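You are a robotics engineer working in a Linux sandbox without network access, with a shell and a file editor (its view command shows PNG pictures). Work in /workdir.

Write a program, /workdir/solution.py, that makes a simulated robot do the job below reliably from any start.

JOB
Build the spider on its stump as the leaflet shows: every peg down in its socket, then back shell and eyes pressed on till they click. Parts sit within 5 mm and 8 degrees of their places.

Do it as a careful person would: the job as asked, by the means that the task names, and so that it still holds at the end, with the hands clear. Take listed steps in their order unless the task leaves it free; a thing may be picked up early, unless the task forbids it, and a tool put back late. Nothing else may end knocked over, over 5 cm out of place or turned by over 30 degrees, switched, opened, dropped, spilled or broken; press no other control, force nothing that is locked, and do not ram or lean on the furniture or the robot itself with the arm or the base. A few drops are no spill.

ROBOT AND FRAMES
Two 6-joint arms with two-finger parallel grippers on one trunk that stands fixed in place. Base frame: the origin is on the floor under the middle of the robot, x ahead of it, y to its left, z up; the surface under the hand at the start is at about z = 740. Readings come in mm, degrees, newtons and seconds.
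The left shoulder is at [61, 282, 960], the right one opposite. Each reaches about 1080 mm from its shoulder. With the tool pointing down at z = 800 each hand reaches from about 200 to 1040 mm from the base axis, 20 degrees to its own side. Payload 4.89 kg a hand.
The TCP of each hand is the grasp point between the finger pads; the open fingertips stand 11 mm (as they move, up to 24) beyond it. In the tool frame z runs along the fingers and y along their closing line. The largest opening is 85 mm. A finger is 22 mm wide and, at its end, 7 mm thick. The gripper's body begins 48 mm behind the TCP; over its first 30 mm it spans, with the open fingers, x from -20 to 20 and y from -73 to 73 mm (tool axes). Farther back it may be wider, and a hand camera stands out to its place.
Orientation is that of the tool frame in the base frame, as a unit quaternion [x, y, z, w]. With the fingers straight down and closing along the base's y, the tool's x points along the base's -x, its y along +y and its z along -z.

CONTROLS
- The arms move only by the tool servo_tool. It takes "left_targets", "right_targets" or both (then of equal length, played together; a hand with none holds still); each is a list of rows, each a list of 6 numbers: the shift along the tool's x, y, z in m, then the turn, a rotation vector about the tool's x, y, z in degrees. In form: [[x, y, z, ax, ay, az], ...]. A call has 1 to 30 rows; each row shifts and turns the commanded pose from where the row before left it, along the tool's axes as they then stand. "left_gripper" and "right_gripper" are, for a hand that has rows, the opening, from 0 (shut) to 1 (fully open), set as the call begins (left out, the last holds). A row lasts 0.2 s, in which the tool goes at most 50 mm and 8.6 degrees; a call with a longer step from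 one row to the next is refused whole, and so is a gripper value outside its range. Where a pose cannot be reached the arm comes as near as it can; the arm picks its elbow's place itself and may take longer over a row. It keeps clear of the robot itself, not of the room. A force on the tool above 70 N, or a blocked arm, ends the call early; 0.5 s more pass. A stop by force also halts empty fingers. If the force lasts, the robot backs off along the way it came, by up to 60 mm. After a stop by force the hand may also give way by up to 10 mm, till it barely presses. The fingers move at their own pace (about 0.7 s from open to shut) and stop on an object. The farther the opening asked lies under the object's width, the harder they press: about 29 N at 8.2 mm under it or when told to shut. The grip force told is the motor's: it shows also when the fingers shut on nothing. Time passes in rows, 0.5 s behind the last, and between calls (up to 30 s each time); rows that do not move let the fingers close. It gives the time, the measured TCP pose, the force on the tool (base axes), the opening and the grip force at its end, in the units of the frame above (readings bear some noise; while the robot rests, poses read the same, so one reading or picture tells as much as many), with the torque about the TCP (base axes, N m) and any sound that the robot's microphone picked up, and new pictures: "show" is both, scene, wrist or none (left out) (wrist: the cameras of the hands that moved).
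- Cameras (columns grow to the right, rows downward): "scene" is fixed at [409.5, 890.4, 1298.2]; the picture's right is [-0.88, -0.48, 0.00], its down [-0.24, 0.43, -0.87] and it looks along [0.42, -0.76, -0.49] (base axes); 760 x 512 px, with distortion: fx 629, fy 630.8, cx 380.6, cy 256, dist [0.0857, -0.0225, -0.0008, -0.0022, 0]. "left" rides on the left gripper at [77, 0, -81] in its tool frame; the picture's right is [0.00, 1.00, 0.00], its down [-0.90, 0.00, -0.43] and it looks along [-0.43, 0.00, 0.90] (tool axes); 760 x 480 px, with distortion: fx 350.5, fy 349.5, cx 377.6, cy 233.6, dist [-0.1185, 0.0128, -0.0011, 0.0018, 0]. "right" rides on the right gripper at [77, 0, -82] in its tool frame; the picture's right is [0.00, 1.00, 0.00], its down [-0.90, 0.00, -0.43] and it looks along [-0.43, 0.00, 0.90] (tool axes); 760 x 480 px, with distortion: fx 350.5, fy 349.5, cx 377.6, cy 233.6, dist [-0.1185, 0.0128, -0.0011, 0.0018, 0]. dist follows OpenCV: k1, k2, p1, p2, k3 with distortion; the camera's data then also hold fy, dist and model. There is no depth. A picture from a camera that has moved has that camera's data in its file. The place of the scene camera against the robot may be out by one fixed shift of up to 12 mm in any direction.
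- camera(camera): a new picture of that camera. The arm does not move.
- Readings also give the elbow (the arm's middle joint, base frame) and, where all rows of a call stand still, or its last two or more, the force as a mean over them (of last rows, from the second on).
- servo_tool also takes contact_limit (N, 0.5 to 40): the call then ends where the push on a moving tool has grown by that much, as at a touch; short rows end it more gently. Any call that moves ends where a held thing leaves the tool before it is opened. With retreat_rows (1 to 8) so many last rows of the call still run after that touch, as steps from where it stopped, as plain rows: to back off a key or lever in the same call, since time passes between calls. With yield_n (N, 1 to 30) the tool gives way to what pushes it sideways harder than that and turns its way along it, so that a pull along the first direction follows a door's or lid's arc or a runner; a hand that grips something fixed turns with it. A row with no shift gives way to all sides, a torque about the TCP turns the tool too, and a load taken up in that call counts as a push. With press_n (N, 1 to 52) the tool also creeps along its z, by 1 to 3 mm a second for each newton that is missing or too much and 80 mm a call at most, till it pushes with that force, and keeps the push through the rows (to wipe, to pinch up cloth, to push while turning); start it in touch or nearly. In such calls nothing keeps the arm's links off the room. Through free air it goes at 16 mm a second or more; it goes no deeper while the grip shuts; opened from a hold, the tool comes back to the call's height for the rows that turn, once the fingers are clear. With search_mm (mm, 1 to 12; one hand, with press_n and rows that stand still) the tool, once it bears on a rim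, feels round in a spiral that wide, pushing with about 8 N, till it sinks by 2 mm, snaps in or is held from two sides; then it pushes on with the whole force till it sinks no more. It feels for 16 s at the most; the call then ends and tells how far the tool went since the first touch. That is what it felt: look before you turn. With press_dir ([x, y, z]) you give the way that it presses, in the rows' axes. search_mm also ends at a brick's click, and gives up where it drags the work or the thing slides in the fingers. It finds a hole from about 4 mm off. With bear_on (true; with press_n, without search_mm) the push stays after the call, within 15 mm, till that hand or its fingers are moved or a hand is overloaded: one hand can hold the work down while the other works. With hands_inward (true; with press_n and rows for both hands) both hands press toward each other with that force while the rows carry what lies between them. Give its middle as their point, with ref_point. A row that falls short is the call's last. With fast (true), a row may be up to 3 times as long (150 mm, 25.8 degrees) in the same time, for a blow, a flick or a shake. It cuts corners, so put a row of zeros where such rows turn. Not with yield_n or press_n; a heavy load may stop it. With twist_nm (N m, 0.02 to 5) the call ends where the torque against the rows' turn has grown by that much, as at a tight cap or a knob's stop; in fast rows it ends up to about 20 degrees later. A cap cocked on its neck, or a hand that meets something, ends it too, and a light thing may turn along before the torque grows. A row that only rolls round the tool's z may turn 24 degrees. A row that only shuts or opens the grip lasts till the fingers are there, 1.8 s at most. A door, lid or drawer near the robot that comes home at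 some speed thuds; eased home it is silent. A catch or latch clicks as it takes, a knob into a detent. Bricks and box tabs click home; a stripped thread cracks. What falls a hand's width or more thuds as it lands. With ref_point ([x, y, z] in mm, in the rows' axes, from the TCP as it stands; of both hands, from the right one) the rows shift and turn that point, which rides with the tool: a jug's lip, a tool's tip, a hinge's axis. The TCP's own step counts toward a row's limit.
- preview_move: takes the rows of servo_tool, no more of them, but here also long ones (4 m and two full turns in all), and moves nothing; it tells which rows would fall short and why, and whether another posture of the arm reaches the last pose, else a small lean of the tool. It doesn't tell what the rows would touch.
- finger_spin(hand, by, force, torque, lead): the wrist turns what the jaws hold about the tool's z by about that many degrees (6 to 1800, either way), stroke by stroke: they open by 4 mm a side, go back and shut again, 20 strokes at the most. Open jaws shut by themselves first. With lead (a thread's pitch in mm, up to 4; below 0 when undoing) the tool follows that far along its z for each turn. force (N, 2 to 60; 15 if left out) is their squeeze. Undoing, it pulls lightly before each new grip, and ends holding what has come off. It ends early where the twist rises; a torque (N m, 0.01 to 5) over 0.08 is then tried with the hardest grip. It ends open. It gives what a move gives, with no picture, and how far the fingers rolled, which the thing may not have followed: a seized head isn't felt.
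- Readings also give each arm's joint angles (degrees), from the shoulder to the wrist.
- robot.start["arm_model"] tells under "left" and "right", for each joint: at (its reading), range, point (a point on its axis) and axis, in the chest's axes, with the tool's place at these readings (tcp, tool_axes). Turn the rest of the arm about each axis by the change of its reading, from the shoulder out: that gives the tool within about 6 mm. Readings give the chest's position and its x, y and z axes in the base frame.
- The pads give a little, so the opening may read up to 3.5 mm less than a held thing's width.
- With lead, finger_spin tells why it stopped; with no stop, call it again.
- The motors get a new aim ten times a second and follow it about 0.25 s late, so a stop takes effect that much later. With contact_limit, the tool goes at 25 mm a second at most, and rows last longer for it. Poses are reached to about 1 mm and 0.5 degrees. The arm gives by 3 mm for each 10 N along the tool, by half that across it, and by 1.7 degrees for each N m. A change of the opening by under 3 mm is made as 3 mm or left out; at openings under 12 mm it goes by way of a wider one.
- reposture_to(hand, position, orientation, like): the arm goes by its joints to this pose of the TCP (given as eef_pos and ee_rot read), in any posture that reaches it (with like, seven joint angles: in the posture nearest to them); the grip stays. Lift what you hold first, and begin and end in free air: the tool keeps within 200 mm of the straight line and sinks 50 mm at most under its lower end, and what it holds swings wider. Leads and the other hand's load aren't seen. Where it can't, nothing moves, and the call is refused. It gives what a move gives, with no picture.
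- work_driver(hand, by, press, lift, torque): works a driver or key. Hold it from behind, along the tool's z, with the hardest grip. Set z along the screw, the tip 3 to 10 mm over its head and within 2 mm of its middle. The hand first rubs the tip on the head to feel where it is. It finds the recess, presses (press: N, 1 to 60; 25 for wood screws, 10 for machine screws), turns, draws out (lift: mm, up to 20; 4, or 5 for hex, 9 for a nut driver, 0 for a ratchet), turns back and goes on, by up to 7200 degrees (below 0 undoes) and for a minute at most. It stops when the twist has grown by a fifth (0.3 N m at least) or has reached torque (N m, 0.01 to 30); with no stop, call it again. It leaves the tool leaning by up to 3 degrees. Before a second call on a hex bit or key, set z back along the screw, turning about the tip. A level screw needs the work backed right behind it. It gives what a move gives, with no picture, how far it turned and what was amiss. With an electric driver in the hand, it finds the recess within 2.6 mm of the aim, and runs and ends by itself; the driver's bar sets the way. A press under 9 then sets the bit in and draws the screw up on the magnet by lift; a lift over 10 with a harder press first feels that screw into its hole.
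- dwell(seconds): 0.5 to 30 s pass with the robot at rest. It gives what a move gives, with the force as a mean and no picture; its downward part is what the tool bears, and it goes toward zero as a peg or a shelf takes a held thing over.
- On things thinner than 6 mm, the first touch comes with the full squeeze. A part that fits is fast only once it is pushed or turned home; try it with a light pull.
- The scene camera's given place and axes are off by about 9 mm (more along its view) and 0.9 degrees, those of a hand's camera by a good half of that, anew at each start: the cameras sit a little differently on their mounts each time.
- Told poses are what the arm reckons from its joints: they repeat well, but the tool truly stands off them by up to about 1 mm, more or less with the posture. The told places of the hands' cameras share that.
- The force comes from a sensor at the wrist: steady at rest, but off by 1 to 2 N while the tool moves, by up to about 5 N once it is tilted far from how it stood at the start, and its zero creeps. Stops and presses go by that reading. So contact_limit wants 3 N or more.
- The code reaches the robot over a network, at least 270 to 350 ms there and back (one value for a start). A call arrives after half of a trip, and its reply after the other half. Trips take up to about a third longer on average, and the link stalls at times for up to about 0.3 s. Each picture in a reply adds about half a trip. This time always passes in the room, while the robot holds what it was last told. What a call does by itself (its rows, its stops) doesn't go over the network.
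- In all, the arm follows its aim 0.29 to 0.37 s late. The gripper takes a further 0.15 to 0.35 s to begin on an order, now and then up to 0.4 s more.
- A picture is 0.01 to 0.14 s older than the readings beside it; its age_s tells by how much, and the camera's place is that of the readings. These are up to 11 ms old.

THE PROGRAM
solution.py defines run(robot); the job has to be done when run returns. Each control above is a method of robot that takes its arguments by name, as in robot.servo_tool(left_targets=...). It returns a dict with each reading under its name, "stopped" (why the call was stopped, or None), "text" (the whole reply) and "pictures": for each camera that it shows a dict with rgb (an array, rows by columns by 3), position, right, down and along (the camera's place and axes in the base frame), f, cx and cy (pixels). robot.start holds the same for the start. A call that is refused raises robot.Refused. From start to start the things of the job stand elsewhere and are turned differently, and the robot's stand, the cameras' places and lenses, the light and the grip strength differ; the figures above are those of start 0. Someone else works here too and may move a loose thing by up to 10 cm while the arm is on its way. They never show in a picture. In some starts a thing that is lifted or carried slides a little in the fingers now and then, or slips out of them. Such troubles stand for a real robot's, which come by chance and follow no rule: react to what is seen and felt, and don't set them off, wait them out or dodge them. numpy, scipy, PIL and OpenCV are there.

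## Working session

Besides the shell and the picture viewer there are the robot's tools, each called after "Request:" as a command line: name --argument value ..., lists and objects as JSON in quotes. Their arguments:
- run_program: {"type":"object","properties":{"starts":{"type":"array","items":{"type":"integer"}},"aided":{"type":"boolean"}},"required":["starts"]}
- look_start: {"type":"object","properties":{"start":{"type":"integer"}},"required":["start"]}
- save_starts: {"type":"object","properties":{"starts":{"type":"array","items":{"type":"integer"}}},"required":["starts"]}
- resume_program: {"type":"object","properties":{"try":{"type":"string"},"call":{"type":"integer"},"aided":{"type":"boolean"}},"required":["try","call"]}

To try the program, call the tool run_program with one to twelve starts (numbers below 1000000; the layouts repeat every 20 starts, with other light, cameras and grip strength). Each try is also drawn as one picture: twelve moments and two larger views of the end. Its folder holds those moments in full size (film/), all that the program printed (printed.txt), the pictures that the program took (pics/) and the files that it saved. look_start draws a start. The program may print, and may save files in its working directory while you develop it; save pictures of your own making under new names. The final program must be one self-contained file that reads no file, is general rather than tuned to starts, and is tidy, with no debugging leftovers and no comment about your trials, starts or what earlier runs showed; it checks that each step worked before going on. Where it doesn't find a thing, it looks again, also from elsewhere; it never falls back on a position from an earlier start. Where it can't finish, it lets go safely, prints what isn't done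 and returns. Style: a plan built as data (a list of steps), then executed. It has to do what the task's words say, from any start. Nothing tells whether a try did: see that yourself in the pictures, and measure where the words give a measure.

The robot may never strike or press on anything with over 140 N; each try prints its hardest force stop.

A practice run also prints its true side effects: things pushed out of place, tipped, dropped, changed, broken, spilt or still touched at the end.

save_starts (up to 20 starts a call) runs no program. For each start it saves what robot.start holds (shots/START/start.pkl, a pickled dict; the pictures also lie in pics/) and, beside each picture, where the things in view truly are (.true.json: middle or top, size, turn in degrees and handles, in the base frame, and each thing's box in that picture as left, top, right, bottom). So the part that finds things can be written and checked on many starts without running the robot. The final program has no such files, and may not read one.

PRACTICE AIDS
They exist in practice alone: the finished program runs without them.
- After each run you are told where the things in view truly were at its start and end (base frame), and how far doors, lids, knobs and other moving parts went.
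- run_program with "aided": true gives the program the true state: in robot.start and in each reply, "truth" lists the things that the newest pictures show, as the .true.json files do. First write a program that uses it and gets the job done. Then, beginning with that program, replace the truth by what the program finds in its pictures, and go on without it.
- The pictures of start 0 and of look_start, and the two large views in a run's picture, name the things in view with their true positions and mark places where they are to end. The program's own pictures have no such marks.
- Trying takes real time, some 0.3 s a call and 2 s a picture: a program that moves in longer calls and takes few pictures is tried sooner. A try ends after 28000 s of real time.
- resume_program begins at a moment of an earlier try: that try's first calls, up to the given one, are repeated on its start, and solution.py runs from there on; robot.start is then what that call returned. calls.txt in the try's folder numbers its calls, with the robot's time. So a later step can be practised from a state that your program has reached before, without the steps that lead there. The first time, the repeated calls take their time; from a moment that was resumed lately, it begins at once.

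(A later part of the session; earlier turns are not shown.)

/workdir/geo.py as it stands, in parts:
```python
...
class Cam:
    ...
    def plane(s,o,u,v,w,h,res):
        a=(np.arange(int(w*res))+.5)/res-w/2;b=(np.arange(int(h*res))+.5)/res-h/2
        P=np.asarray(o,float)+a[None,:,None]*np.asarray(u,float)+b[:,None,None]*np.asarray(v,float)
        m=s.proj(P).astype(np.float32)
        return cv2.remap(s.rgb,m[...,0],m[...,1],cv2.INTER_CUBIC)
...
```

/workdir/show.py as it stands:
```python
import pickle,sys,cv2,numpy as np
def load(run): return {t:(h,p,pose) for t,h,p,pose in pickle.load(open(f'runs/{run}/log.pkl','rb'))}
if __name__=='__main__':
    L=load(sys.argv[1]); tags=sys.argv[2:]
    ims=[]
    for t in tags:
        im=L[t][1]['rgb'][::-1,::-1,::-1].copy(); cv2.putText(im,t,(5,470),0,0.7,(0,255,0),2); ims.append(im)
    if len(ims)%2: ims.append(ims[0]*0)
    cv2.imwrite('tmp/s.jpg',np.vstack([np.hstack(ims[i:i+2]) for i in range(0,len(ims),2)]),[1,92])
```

```bash
cd /workdir; for r in 006_start1 006_start3; do sed -e 's/\["stopped in row.*got"\]/STOP/' runs/$r/printed.txt | grep -v -e shell -e eye -e push| cut -c1-170 | head -62; done
```

```text
0closed 64.0 w 47.3 rel [-6.  0. -4.] [824.0, 456.0, 794.0] 0.0 1 [769.0, 818.0]
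0above 72.9 w 47.3 rel [-10.  20.  -4.] [887.0, 46.0, 812.0] 0.0 0 [788.0, 836.0]
   ! 75.0 STOP [892.7, 46.3, 809.4] [0.4, -0.2, 0.6] 47.3
   dz [-4.3 20.3 11.4]
0after 78.3 w 62.1 rel [   8.3  -55.3 -108.4] [901.0, -9.0, 761.0] 44.0 160 [725.0, 798.0]
1closed 85.5 w 10.4 rel [  5.   0. -33.] [832.0, 296.0, 783.0] 0.0 1 [740.0, 826.0]
1above 93.3 w 10.4 rel [  5.1   0.1 -32. ] [887.0, 81.0, 802.0] 42.0 1 [759.0, 845.0]
   ! 95.9 STOP [883.0, 77.6, 815.3] [0.2, -0.4, 1.4] 10.4
   dz [-0.2  0.1 -0.7]
1after 99.2 w 23.6 rel [  4.5   0.5 -92.3] [886.0, 81.0, 783.0] 42.0 1 [740.0, 826.0]
2closed 106.1 w 10.4 rel [  5.   0. -33.] [832.0, 386.0, 783.0] 0.0 1 [740.0, 826.0]
2above 116.4 w 10.4 rel [  5.1  -0.1 -33. ] [765.0, 81.0, 801.0] 138.0 1 [758.0, 845.0]
   ! 118.4 STOP [769.0, 77.6, 826.5] [-0.3, 0.9, 1.4] 10.4
   dz [ 0.2  0.1 10.5]
2after 121.7 w 23.6 rel [   5.3    1.6 -103.5] [764.0, 80.0, 783.0] 138.0 1 [740.0, 826.0]
3closed 133.9 w 10.9 rel [  5.   1. -33.] [832.0, -243.0, 783.0] 1.0 1 [740.0, 826.0]
3above 141.9 w 10.9 rel [  4.4  -0.7 -32. ] [886.0, -29.0, 802.0] -41.0 1 [759.0, 845.0]
   ! 144.0 STOP [882.5, -24.7, 827.6] [-0.5, -0.2, 0.6] 10.9
   dz [-0.7  0.8 11.6]
3after 147.4 w 23.6 rel [   6.1   -1.6 -104.6] [886.0, -30.0, 783.0] -43.0 1 [740.0, 826.0]
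4closed 154.6 w 10.4 rel [  5.   0. -33.] [832.0, -334.0, 783.0] 0.0 1 [740.0, 826.0]
4above 164.9 w 10.4 rel [  4.5  -0.7 -31. ] [765.0, -28.0, 803.0] -138.0 1 [760.0, 846.0]
   ! 166.9 STOP [768.6, -25.1, 824.9] [-0.1, 0.2, 0.1] 10.4
   dz [-0.2  0.4  8.9]
4after 170.2 w 24.5 rel [ -3.2   0.  -95.9] [771.0, -23.0, 789.0] -138.0 8 [740.0, 839.0]
5closed 182.3 w 10.9 rel [  3.   0. -33.] [823.0, 251.0, 779.0] 0.0 1 [740.0, 818.0]
5above 191.1 w 10.9 rel [  3.1  -0.9 -33. ] [847.0, 96.0, 797.0] 74.0 1 [758.0, 836.0]
   ! 193.2 STOP [845.5, 92.8, 823.1] [0.4, -0.3, 0.2] 10.9
   dz [ 0.2 -0.5 11.1]
5after 196.4 w 23.6 rel [   2.9    1.4 -104.1] [845.0, 96.0, 779.0] 74.0 1 [740.0, 818.0]
6closed 203.8 w 10.9 rel [  3.   0. -33.] [823.0, 341.0, 779.0] 0.0 1 [740.0, 818.0]
6above 213.3 w 10.9 rel [  5.    0.3 -33. ] [805.0, 98.0, 797.0] 106.0 1 [758.0, 836.0]
   ! 215.3 STOP [806.6, 93.4, 822.6] [-0.1, -0.4, 0.4] 10.9
   dz [-0.1  0.1 10.6]
6after 218.5 w 23.6 rel [   2.9    0.8 -103.6] [805.0, 96.0, 779.0] 106.0 1 [740.0, 818.0]
7closed 229.9 w 10.9 rel [  3.   0. -33.] [823.0, -199.0, 779.0] 0.0 1 [740.0, 818.0]
7above 238.6 w 10.9 rel [  2.8  -0.1 -32. ] [846.0, -44.0, 798.0] -74.0 2 [758.0, 838.0]
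   ! 240.8 STOP [847.1, -41.1, 823.4] [-0.3, 0.5, -0.1] 10.9
   dz [ 1.8  0.2 11.4]
7after 244.0 w 23.6 rel [   0.4 -125.1 -139.4] [727.0, -76.0, 744.0] -71.0 88 [737.0, 752.0]
8closed 251.6 w 10.9 rel [  3.   0. -33.] [823.0, -289.0, 779.0] 0.0 1 [740.0, 818.0]
8above 261.2 w 10.9 rel [  4.   -0.6 -31. ] [805.0, -45.0, 799.0] -106.0 2 [759.0, 839.0]
   dz [ 0.   0.  -1.5]
8after 266.7 w 23.6 rel [  4.   -0.6 -91.5] [805.0, -45.0, 779.0] -105.0 3 [740.0, 819.0]
9closed 278.4 w 10.0 rel [  1.   0. -35.] [803.0, 206.0, 775.0] 0.0 2 [740.0, 810.0]
9above 289.5 w 10.0 rel [-21.7   3.  -14. ] [754.0, 6.0, 814.0] -172.0 68 [773.0, 854.0]
   ! 291.2 STOP [732.3, 4.7, 829.4] [0.5, -4.2, 3.1] 10.0
   dz [ 0.2 -2.  19.4]
9after 294.4 w 23.6 rel [  61.5  -10.8 -145.4] [670.0, 9.0, 744.0] -58.0 88 [737.0, 751.0]
10closed 307.4 w 10.0 rel [  1.   0. -35.] [803.0, -154.0, 775.0] 1.0 2 [740.0, 810.0]
10above 318.5 w 10.0 rel [  3.3  -1.4 -33. ] [729.0, 47.0, 795.0] 174.0 3 [759.0, 830.0]
   ! 320.6 STOP [730.8, 46.1, 820.6] [-0.6, -0.1, 1.2] 10.0
   dz [-1.3  0.8 10.6]
10after 323.8 w 24.0 rel [  1.5   3.3 -99.6] [729.0, 43.0, 781.0] 170.0 19 [739.0, 823.0]
   ! 350.3 STOP [825.8, 25.4, 827.6] [-0.3, 0.3, 1.1] 25.7
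   dz [-0.2 -0.6  2.6]
   dz [ 0.  0. -3.]
   ! 392.5 ['heard: snap'] [778.9, 38.2, 823.1] [-4.4, -1.9, 15.6] 14.8
far
0closed 67.5 w 47.3 rel [-6.  0. -4.] [824.0, 406.0, 794.0] 0.0 1 [769.0, 818.0]
0above 78.5 w 47.3 rel [-15.  56.  -4.] [882.0, 32.0, 812.0] 0.0 0 [787.0, 836.0]
   dz [ 0.   0.  -1.5]
0after 84.9 w 62.6 rel [ -8.   79.  -96.5] [889.0, 55.0, 760.0] -14.0 58 [726.0, 794.0]
1closed 96.9 w 30.9 rel [  5.   0. -33.] [832.0, 246.0, 783.0] 0.0 1 [740.0, 826.0]
1above 105.6 w 30.9 rel [108.1 196.6 -51. ] [832.0, 246.0, 783.0] 0.0 1 [740.0, 826.0]
   dz [ 0.   0.  -1.5]
1after 111.8 w 24.5 rel [108.1 196.6 -91.5] [832.0, 246.0, 783.0] 0.0 1 [740.0, 826.0]
2closed 119.6 w 0.0 rel [  5.   0. -33.] [832.0, 336.0, 783.0] 0.0 1 [740.0, 826.0]
2above 130.4 w 0.0 rel [  99.2 -204.7  -51. ] [832.0, 246.0, 783.0] 0.0 1 [740.0, 826.0]
   dz [ 0.   0.  -1.5]
2after 136.3 w 24.1 rel [  99.2 -204.7  -91.5] [832.0, 246.0, 783.0] 0.0 1 [740.0, 826.0]
3closed 149.6 w 10.5 rel [  5.   0. -33.] [832.0, -294.0, 783.0] 0.0 1 [740.0, 826.0]
3above 157.9 w 10.5 rel [  5.1  -1.5 -33. ] [886.0, -80.0, 801.0] -42.0 1 [758.0, 844.0]
   ! 160.7 STOP [882.2, -75.1, 816.6] [-1.0, 0.5, 0.8] 10.5
   dz [-1.   0.4  0.6]
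3after 164.2 w 23.5 rel [  6.1  -1.1 -93.6] [886.0, -80.0, 783.0] -42.0 1 [740.0, 826.0]
4closed 172.1 w 10.5 rel [  5.   0. -33.] [832.0, -384.0, 783.0] 0.0 1 [740.0, 826.0]
4above 182.8 w 10.5 rel [  5.9  -0.6 -33. ] [764.0, -79.0, 801.0] -138.0 1 [758.0, 844.0]
   ! 185.1 STOP [768.7, -75.6, 826.4] [-1.4, -0.9, 0.6] 10.5
   dz [-0.1 -0.1 10.4]
4after 188.5 w 23.5 rel [ 6.400e+00  1.000e-01 -1.034e+02] [764.0, -80.0, 783.0] -138.0 1 [740.0, 826.0]
5closed 202.1 w 10.9 rel [  3.   0. -33.] [823.0, 201.0, 779.0] 0.0 1 [740.0, 818.0]
5above 212.1 w 10.5 rel [145.5  64.9 -51. ] [823.0, 201.0, 779.0] 0.0 1 [740.0, 818.0]
   dz [ 0.   0.  -1.5]
5after 218.1 w 23.5 rel [146.4  65.2 -91.5] [823.0, 202.0, 779.0] 2.0 1 [740.0, 818.0]
6closed 226.3 w 10.9 rel [  4.  -1. -33.] [824.0, 290.0, 779.0] -1.0 5 [739.0, 819.0]
6above 236.3 w 10.5 rel [148.1 -59.4 -51. ] [823.0, 202.0, 779.0] 2.0 1 [740.0, 818.0]
   ! 239.1 STOP [796.7, 99.8, 815.1] [0.0, -0.7, -1.0] 10.5
   dz [-10.   56.5   3.1]
6after 242.3 w 24.1 rel [ 91.  -53.5 -96.1] [823.0, 202.0, 779.0] 2.0 1 [740.0, 818.0]
7closed 254.1 w 10.9 rel [  3.   0. -33.] [823.0, -249.0, 779.0] 0.0 1 [740.0, 818.0]
7above 263.4 w 10.9 rel [  2.8  -0.1 -33. ] [846.0, -94.0, 797.0] -74.0 1 [758.0, 836.0]
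   ! 265.7 STOP [845.9, -91.8, 823.1] [-1.0, 0.2, 0.2] 10.9
   dz [ 0.6 -0.5 11.1]
7after 269.1 w 23.5 rel [   2.8   -1.7 -104.1] [845.0, -95.0, 779.0] -74.0 1 [740.0, 818.0]
8closed 277.2 w 10.9 rel [  3.   0. -33.] [823.0, -339.0, 779.0] 0.0 2 [740.0, 818.0]
8above 287.2 w 10.9 rel [  3.1  -0.9 -33. ] [805.0, -94.0, 797.0] -106.0 1 [758.0, 836.0]
   ! 289.7 STOP [807.4, -90.9, 822.7] [-1.2, -1.1, 1.1] 10.9
   dz [ 0.7  0.4 10.7]
8after 293.0 w 23.5 rel [   4.6   -1.2 -103.7] [805.0, -95.0, 779.0] -106.0 1 [740.0, 818.0]
9closed 305.3 w 9.9 rel [  1.   0. -35.] [803.0, 156.0, 775.0] 1.0 2 [740.0, 810.0]
9above 316.8 w 9.9 rel [ -0.8   0.8 -35. ] [733.0, -44.0, 793.0] -173.0 3 [757.0, 828.0]
   ! 319.1 STOP [733.3, -43.4, 820.6] [0.1, -0.5, 0.3] 9.9
   dz [ 1.2 -0.1 10.6]
9after 322.5 w 24.1 rel [  -1.6    0.8 -100.6] [735.0, -44.0, 780.0] -172.0 18 [739.0, 822.0]
10closed 336.1 w 9.9 rel [  1.   0. -35.] [803.0, -204.0, 775.0] 0.0 2 [740.0, 810.0]
10above 347.6 w 9.5 rel [-24.9  -1.3 -17. ] [757.0, -6.0, 811.0] 173.0 68 [771.0, 851.0]
   ! 349.7 STOP [733.5, -3.8, 825.9] [-0.2, 1.3, 0.2] 9.5
   dz [ 1.4  0.9 15.9]
10after 353.4 w 24.1 rel [  -5.7   39.8 -105.9] [735.0, -44.0, 780.0] -172.0 18 [739.0, 822.0]
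   ! 380.6 STOP [824.6, -25.2, 834.4] [-0.7, -0.1, 0.5] 25.5
   dz [-1.4 -1.2  9.4]
   ! 416.2 STOP [779.8, -11.0, 830.8] [-1.1, -0.1, 1.0] 15.0
   dz [-0.2  0.5  3.8]
   ! 422.4 ['heard: snap'] [779.5, -10.5, 825.1] [-4.6, 1.5, 3.4] 15.0
   ! 453.3 STOP [780.2, -36.8, 832.5] [-1.5, -0.5, 0.7] 15.0
   dz [ 0.2 -0.3  5.5]
```

```bash
cd /workdir; cat > cmp.py <<'E'
from show import *
import sys
rows=[]
for run in sys.argv[1].split(','):
    L=load(run);ims=[]
    for k in sys.argv[2].split(','):
        for s in('closed','above'):
            im=L[k+s][1]['rgb'][::-1,::-1,::-1][60:380,335:425].copy();cv2.putText(im,k+s[0],(2,12),0,.45,(0,255,0),1)
            for y in range(0,320,40): cv2.line(im,(0,y),(8,y),(0,255,255),1)
            ims.append(im)
    rows.append(np.hstack(ims))
cv2.imwrite('tmp/s.jpg',cv2.resize(np.vstack(rows),None,fx=1.2,fy=1.2),[1,92])
E
python3 cmp.py 006_start1,006_start3 0,3,6,7,8,shell0,eye1
```

```text
(no output)
```

View /workdir/tmp/s.jpg

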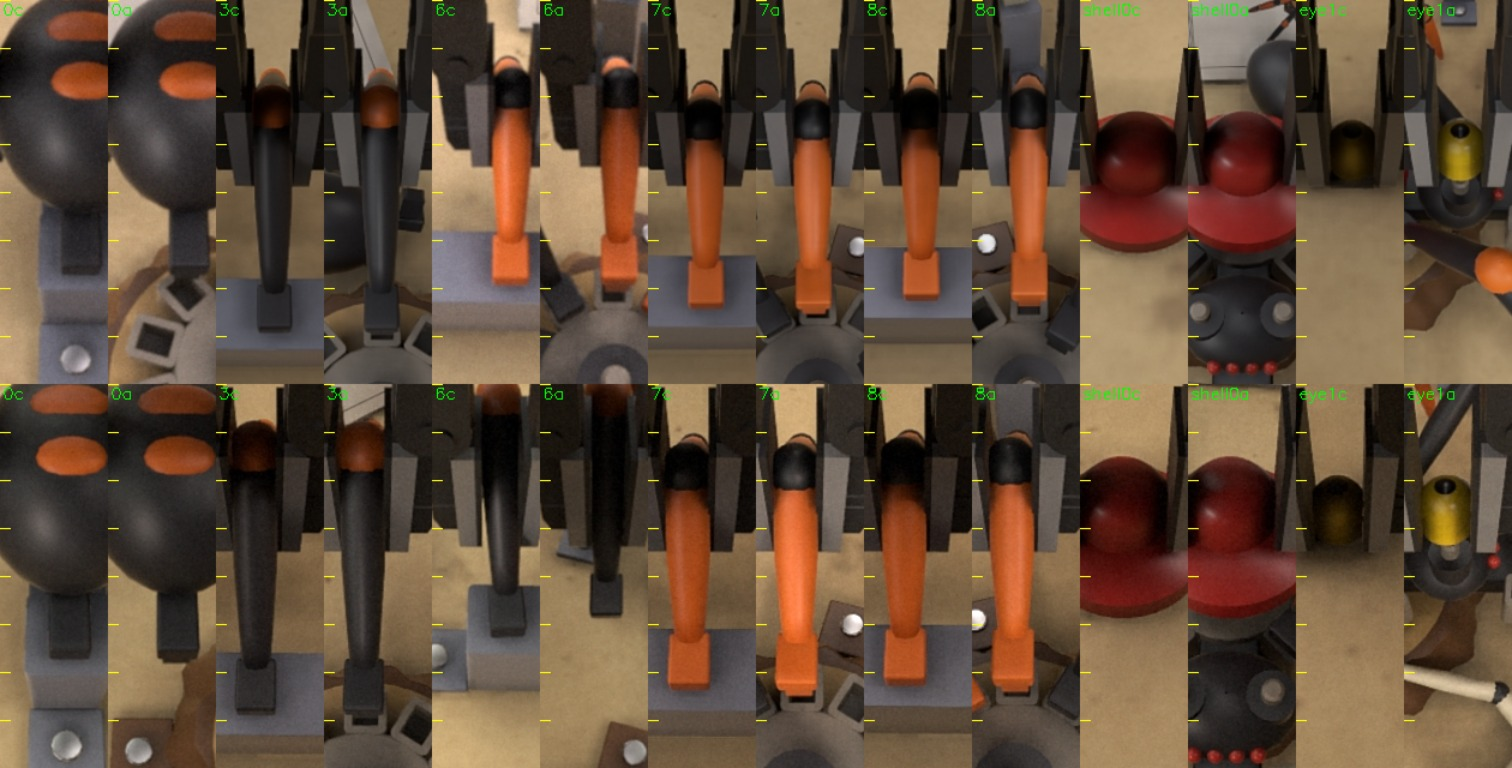

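```bash
cd /workdir; python3 - <<'E'
from geo import *
import json
np.set_printoptions(precision=2,suppress=True,linewidth=200)
ims=[]
for s in range(20):
    d=pickle.load(open(f'shots/{s}/start.pkl','rb'))
    Y=[t for t in json.load(open(f'shots/{s}/pics/000_scene.true.json'))['things'] if 'abdomen' in t['name']][0]['centre'][1]-430
    row=[]
    for h,sg in(('left',1),('right',-1)):
        c=Cam(d['pictures'][h]);t=np.median(c.plane([650,c.c[1],740],[0,-1,0],[-1,0,0],300,150,1).reshape(-1,3),0)
        g=c.plane([650,c.c[1],740],[0,-1,0],[-1,0,0],300,150,1).astype(float);n=(g-cv2.GaussianBlur(g,(0,0),2)).std()
        print(s,h,t,t/t[1],round(n,1),end=' | ')
        row.append(c.plane([820,Y+sg*230,790],[0,-1,0],[-1,0,0],370,150,1)[:,:,::-1])
    print();ims.append(np.hstack(row))
cv2.imwrite('tmp/z.jpg',np.hstack([np.vstack(ims[:10]),np.vstack(ims[10:])]),[1,90])
E
```

```text
0 left [199. 175. 138.] [1.14 1.   0.79] 1.6 | 0 right [187. 173. 138.] [1.08 1.   0.8 ] 4.6 | 
1 left [223. 186. 144.] [1.2  1.   0.77] 2.0 | 1 right [177. 152. 114.] [1.16 1.   0.75] 2.3 | 
2 left [171. 148. 106.] [1.16 1.   0.72] 1.5 | 2 right [181. 160. 116.] [1.13 1.   0.72] 4.2 | 
3 left [203. 172. 123.] [1.18 1.   0.72] 1.9 | 3 right [180. 148. 103.] [1.22 1.   0.7 ] 3.0 | 
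4 left [233. 212. 166.] [1.1  1.   0.78] 2.4 | 4 right [182. 157. 119.] [1.16 1.   0.76] 1.7 | 
5 left [255. 231. 176.] [1.1  1.   0.76] 1.6 | 5 right [196. 169. 128.] [1.16 1.   0.76] 2.2 | 
6 left [172. 147. 107.] [1.17 1.   0.73] 1.2 | 6 right [154. 127.  87.] [1.21 1.   0.69] 1.4 | 
7 left [195. 168. 121.] [1.16 1.   0.72] 2.0 | 7 right [203. 169. 117.] [1.2  1.   0.69] 1.6 | 
8 left [201. 177. 137.] [1.14 1.   0.77] 1.2 | 8 right [223. 192. 147.] [1.16 1.   0.77] 2.2 | 
9 left [177. 168. 132.] [1.05 1.   0.79] 1.4 | 9 right [174. 161. 127.] [1.08 1.   0.79] 2.1 | 
10 left [185. 165. 114.] [1.12 1.   0.69] 1.1 | 10 right [203. 171. 127.] [1.19 1.   0.74] 1.3 | 
11 left [216. 186. 140.] [1.16 1.   0.75] 1.4 | 11 right [178. 148. 106.] [1.2  1.   0.72] 2.1 | 
12 left [211. 196. 156.] [1.08 1.   0.8 ] 2.3 | 12 right [230. 219. 179.] [1.05 1.   0.82] 3.0 | 
13 left [182. 160. 117.] [1.14 1.   0.73] 2.3 | 13 right [190. 165. 120.] [1.15 1.   0.73] 3.5 | 
14 left [191. 171. 132.] [1.12 1.   0.77] 1.7 | 14 right [209. 190. 148.] [1.1  1.   0.78] 1.4 | 
15 left [197. 175. 135.] [1.13 1.   0.77] 1.8 | 15 right [166. 152. 119.] [1.09 1.   0.78] 2.6 | 
16 left [207. 178. 134.] [1.16 1.   0.75] 1.6 | 16 right [165. 139. 102.] [1.19 1.   0.73] 1.1 | 
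17 left [220. 193. 153.] [1.14 1.   0.79] 1.6 | 17 right [230. 190. 146.] [1.21 1.   0.77] 1.1 | 
18 left [184. 167. 120.] [1.1  1.   0.72] 1.3 | 18 right [182. 149. 100.] [1.22 1.   0.67] 2.0 | 
19 left [211. 188. 139.] [1.12 1.   0.74] 1.6 | 19 right [243. 213. 152.] [1.14 1.   0.71] 2.4 | 
```

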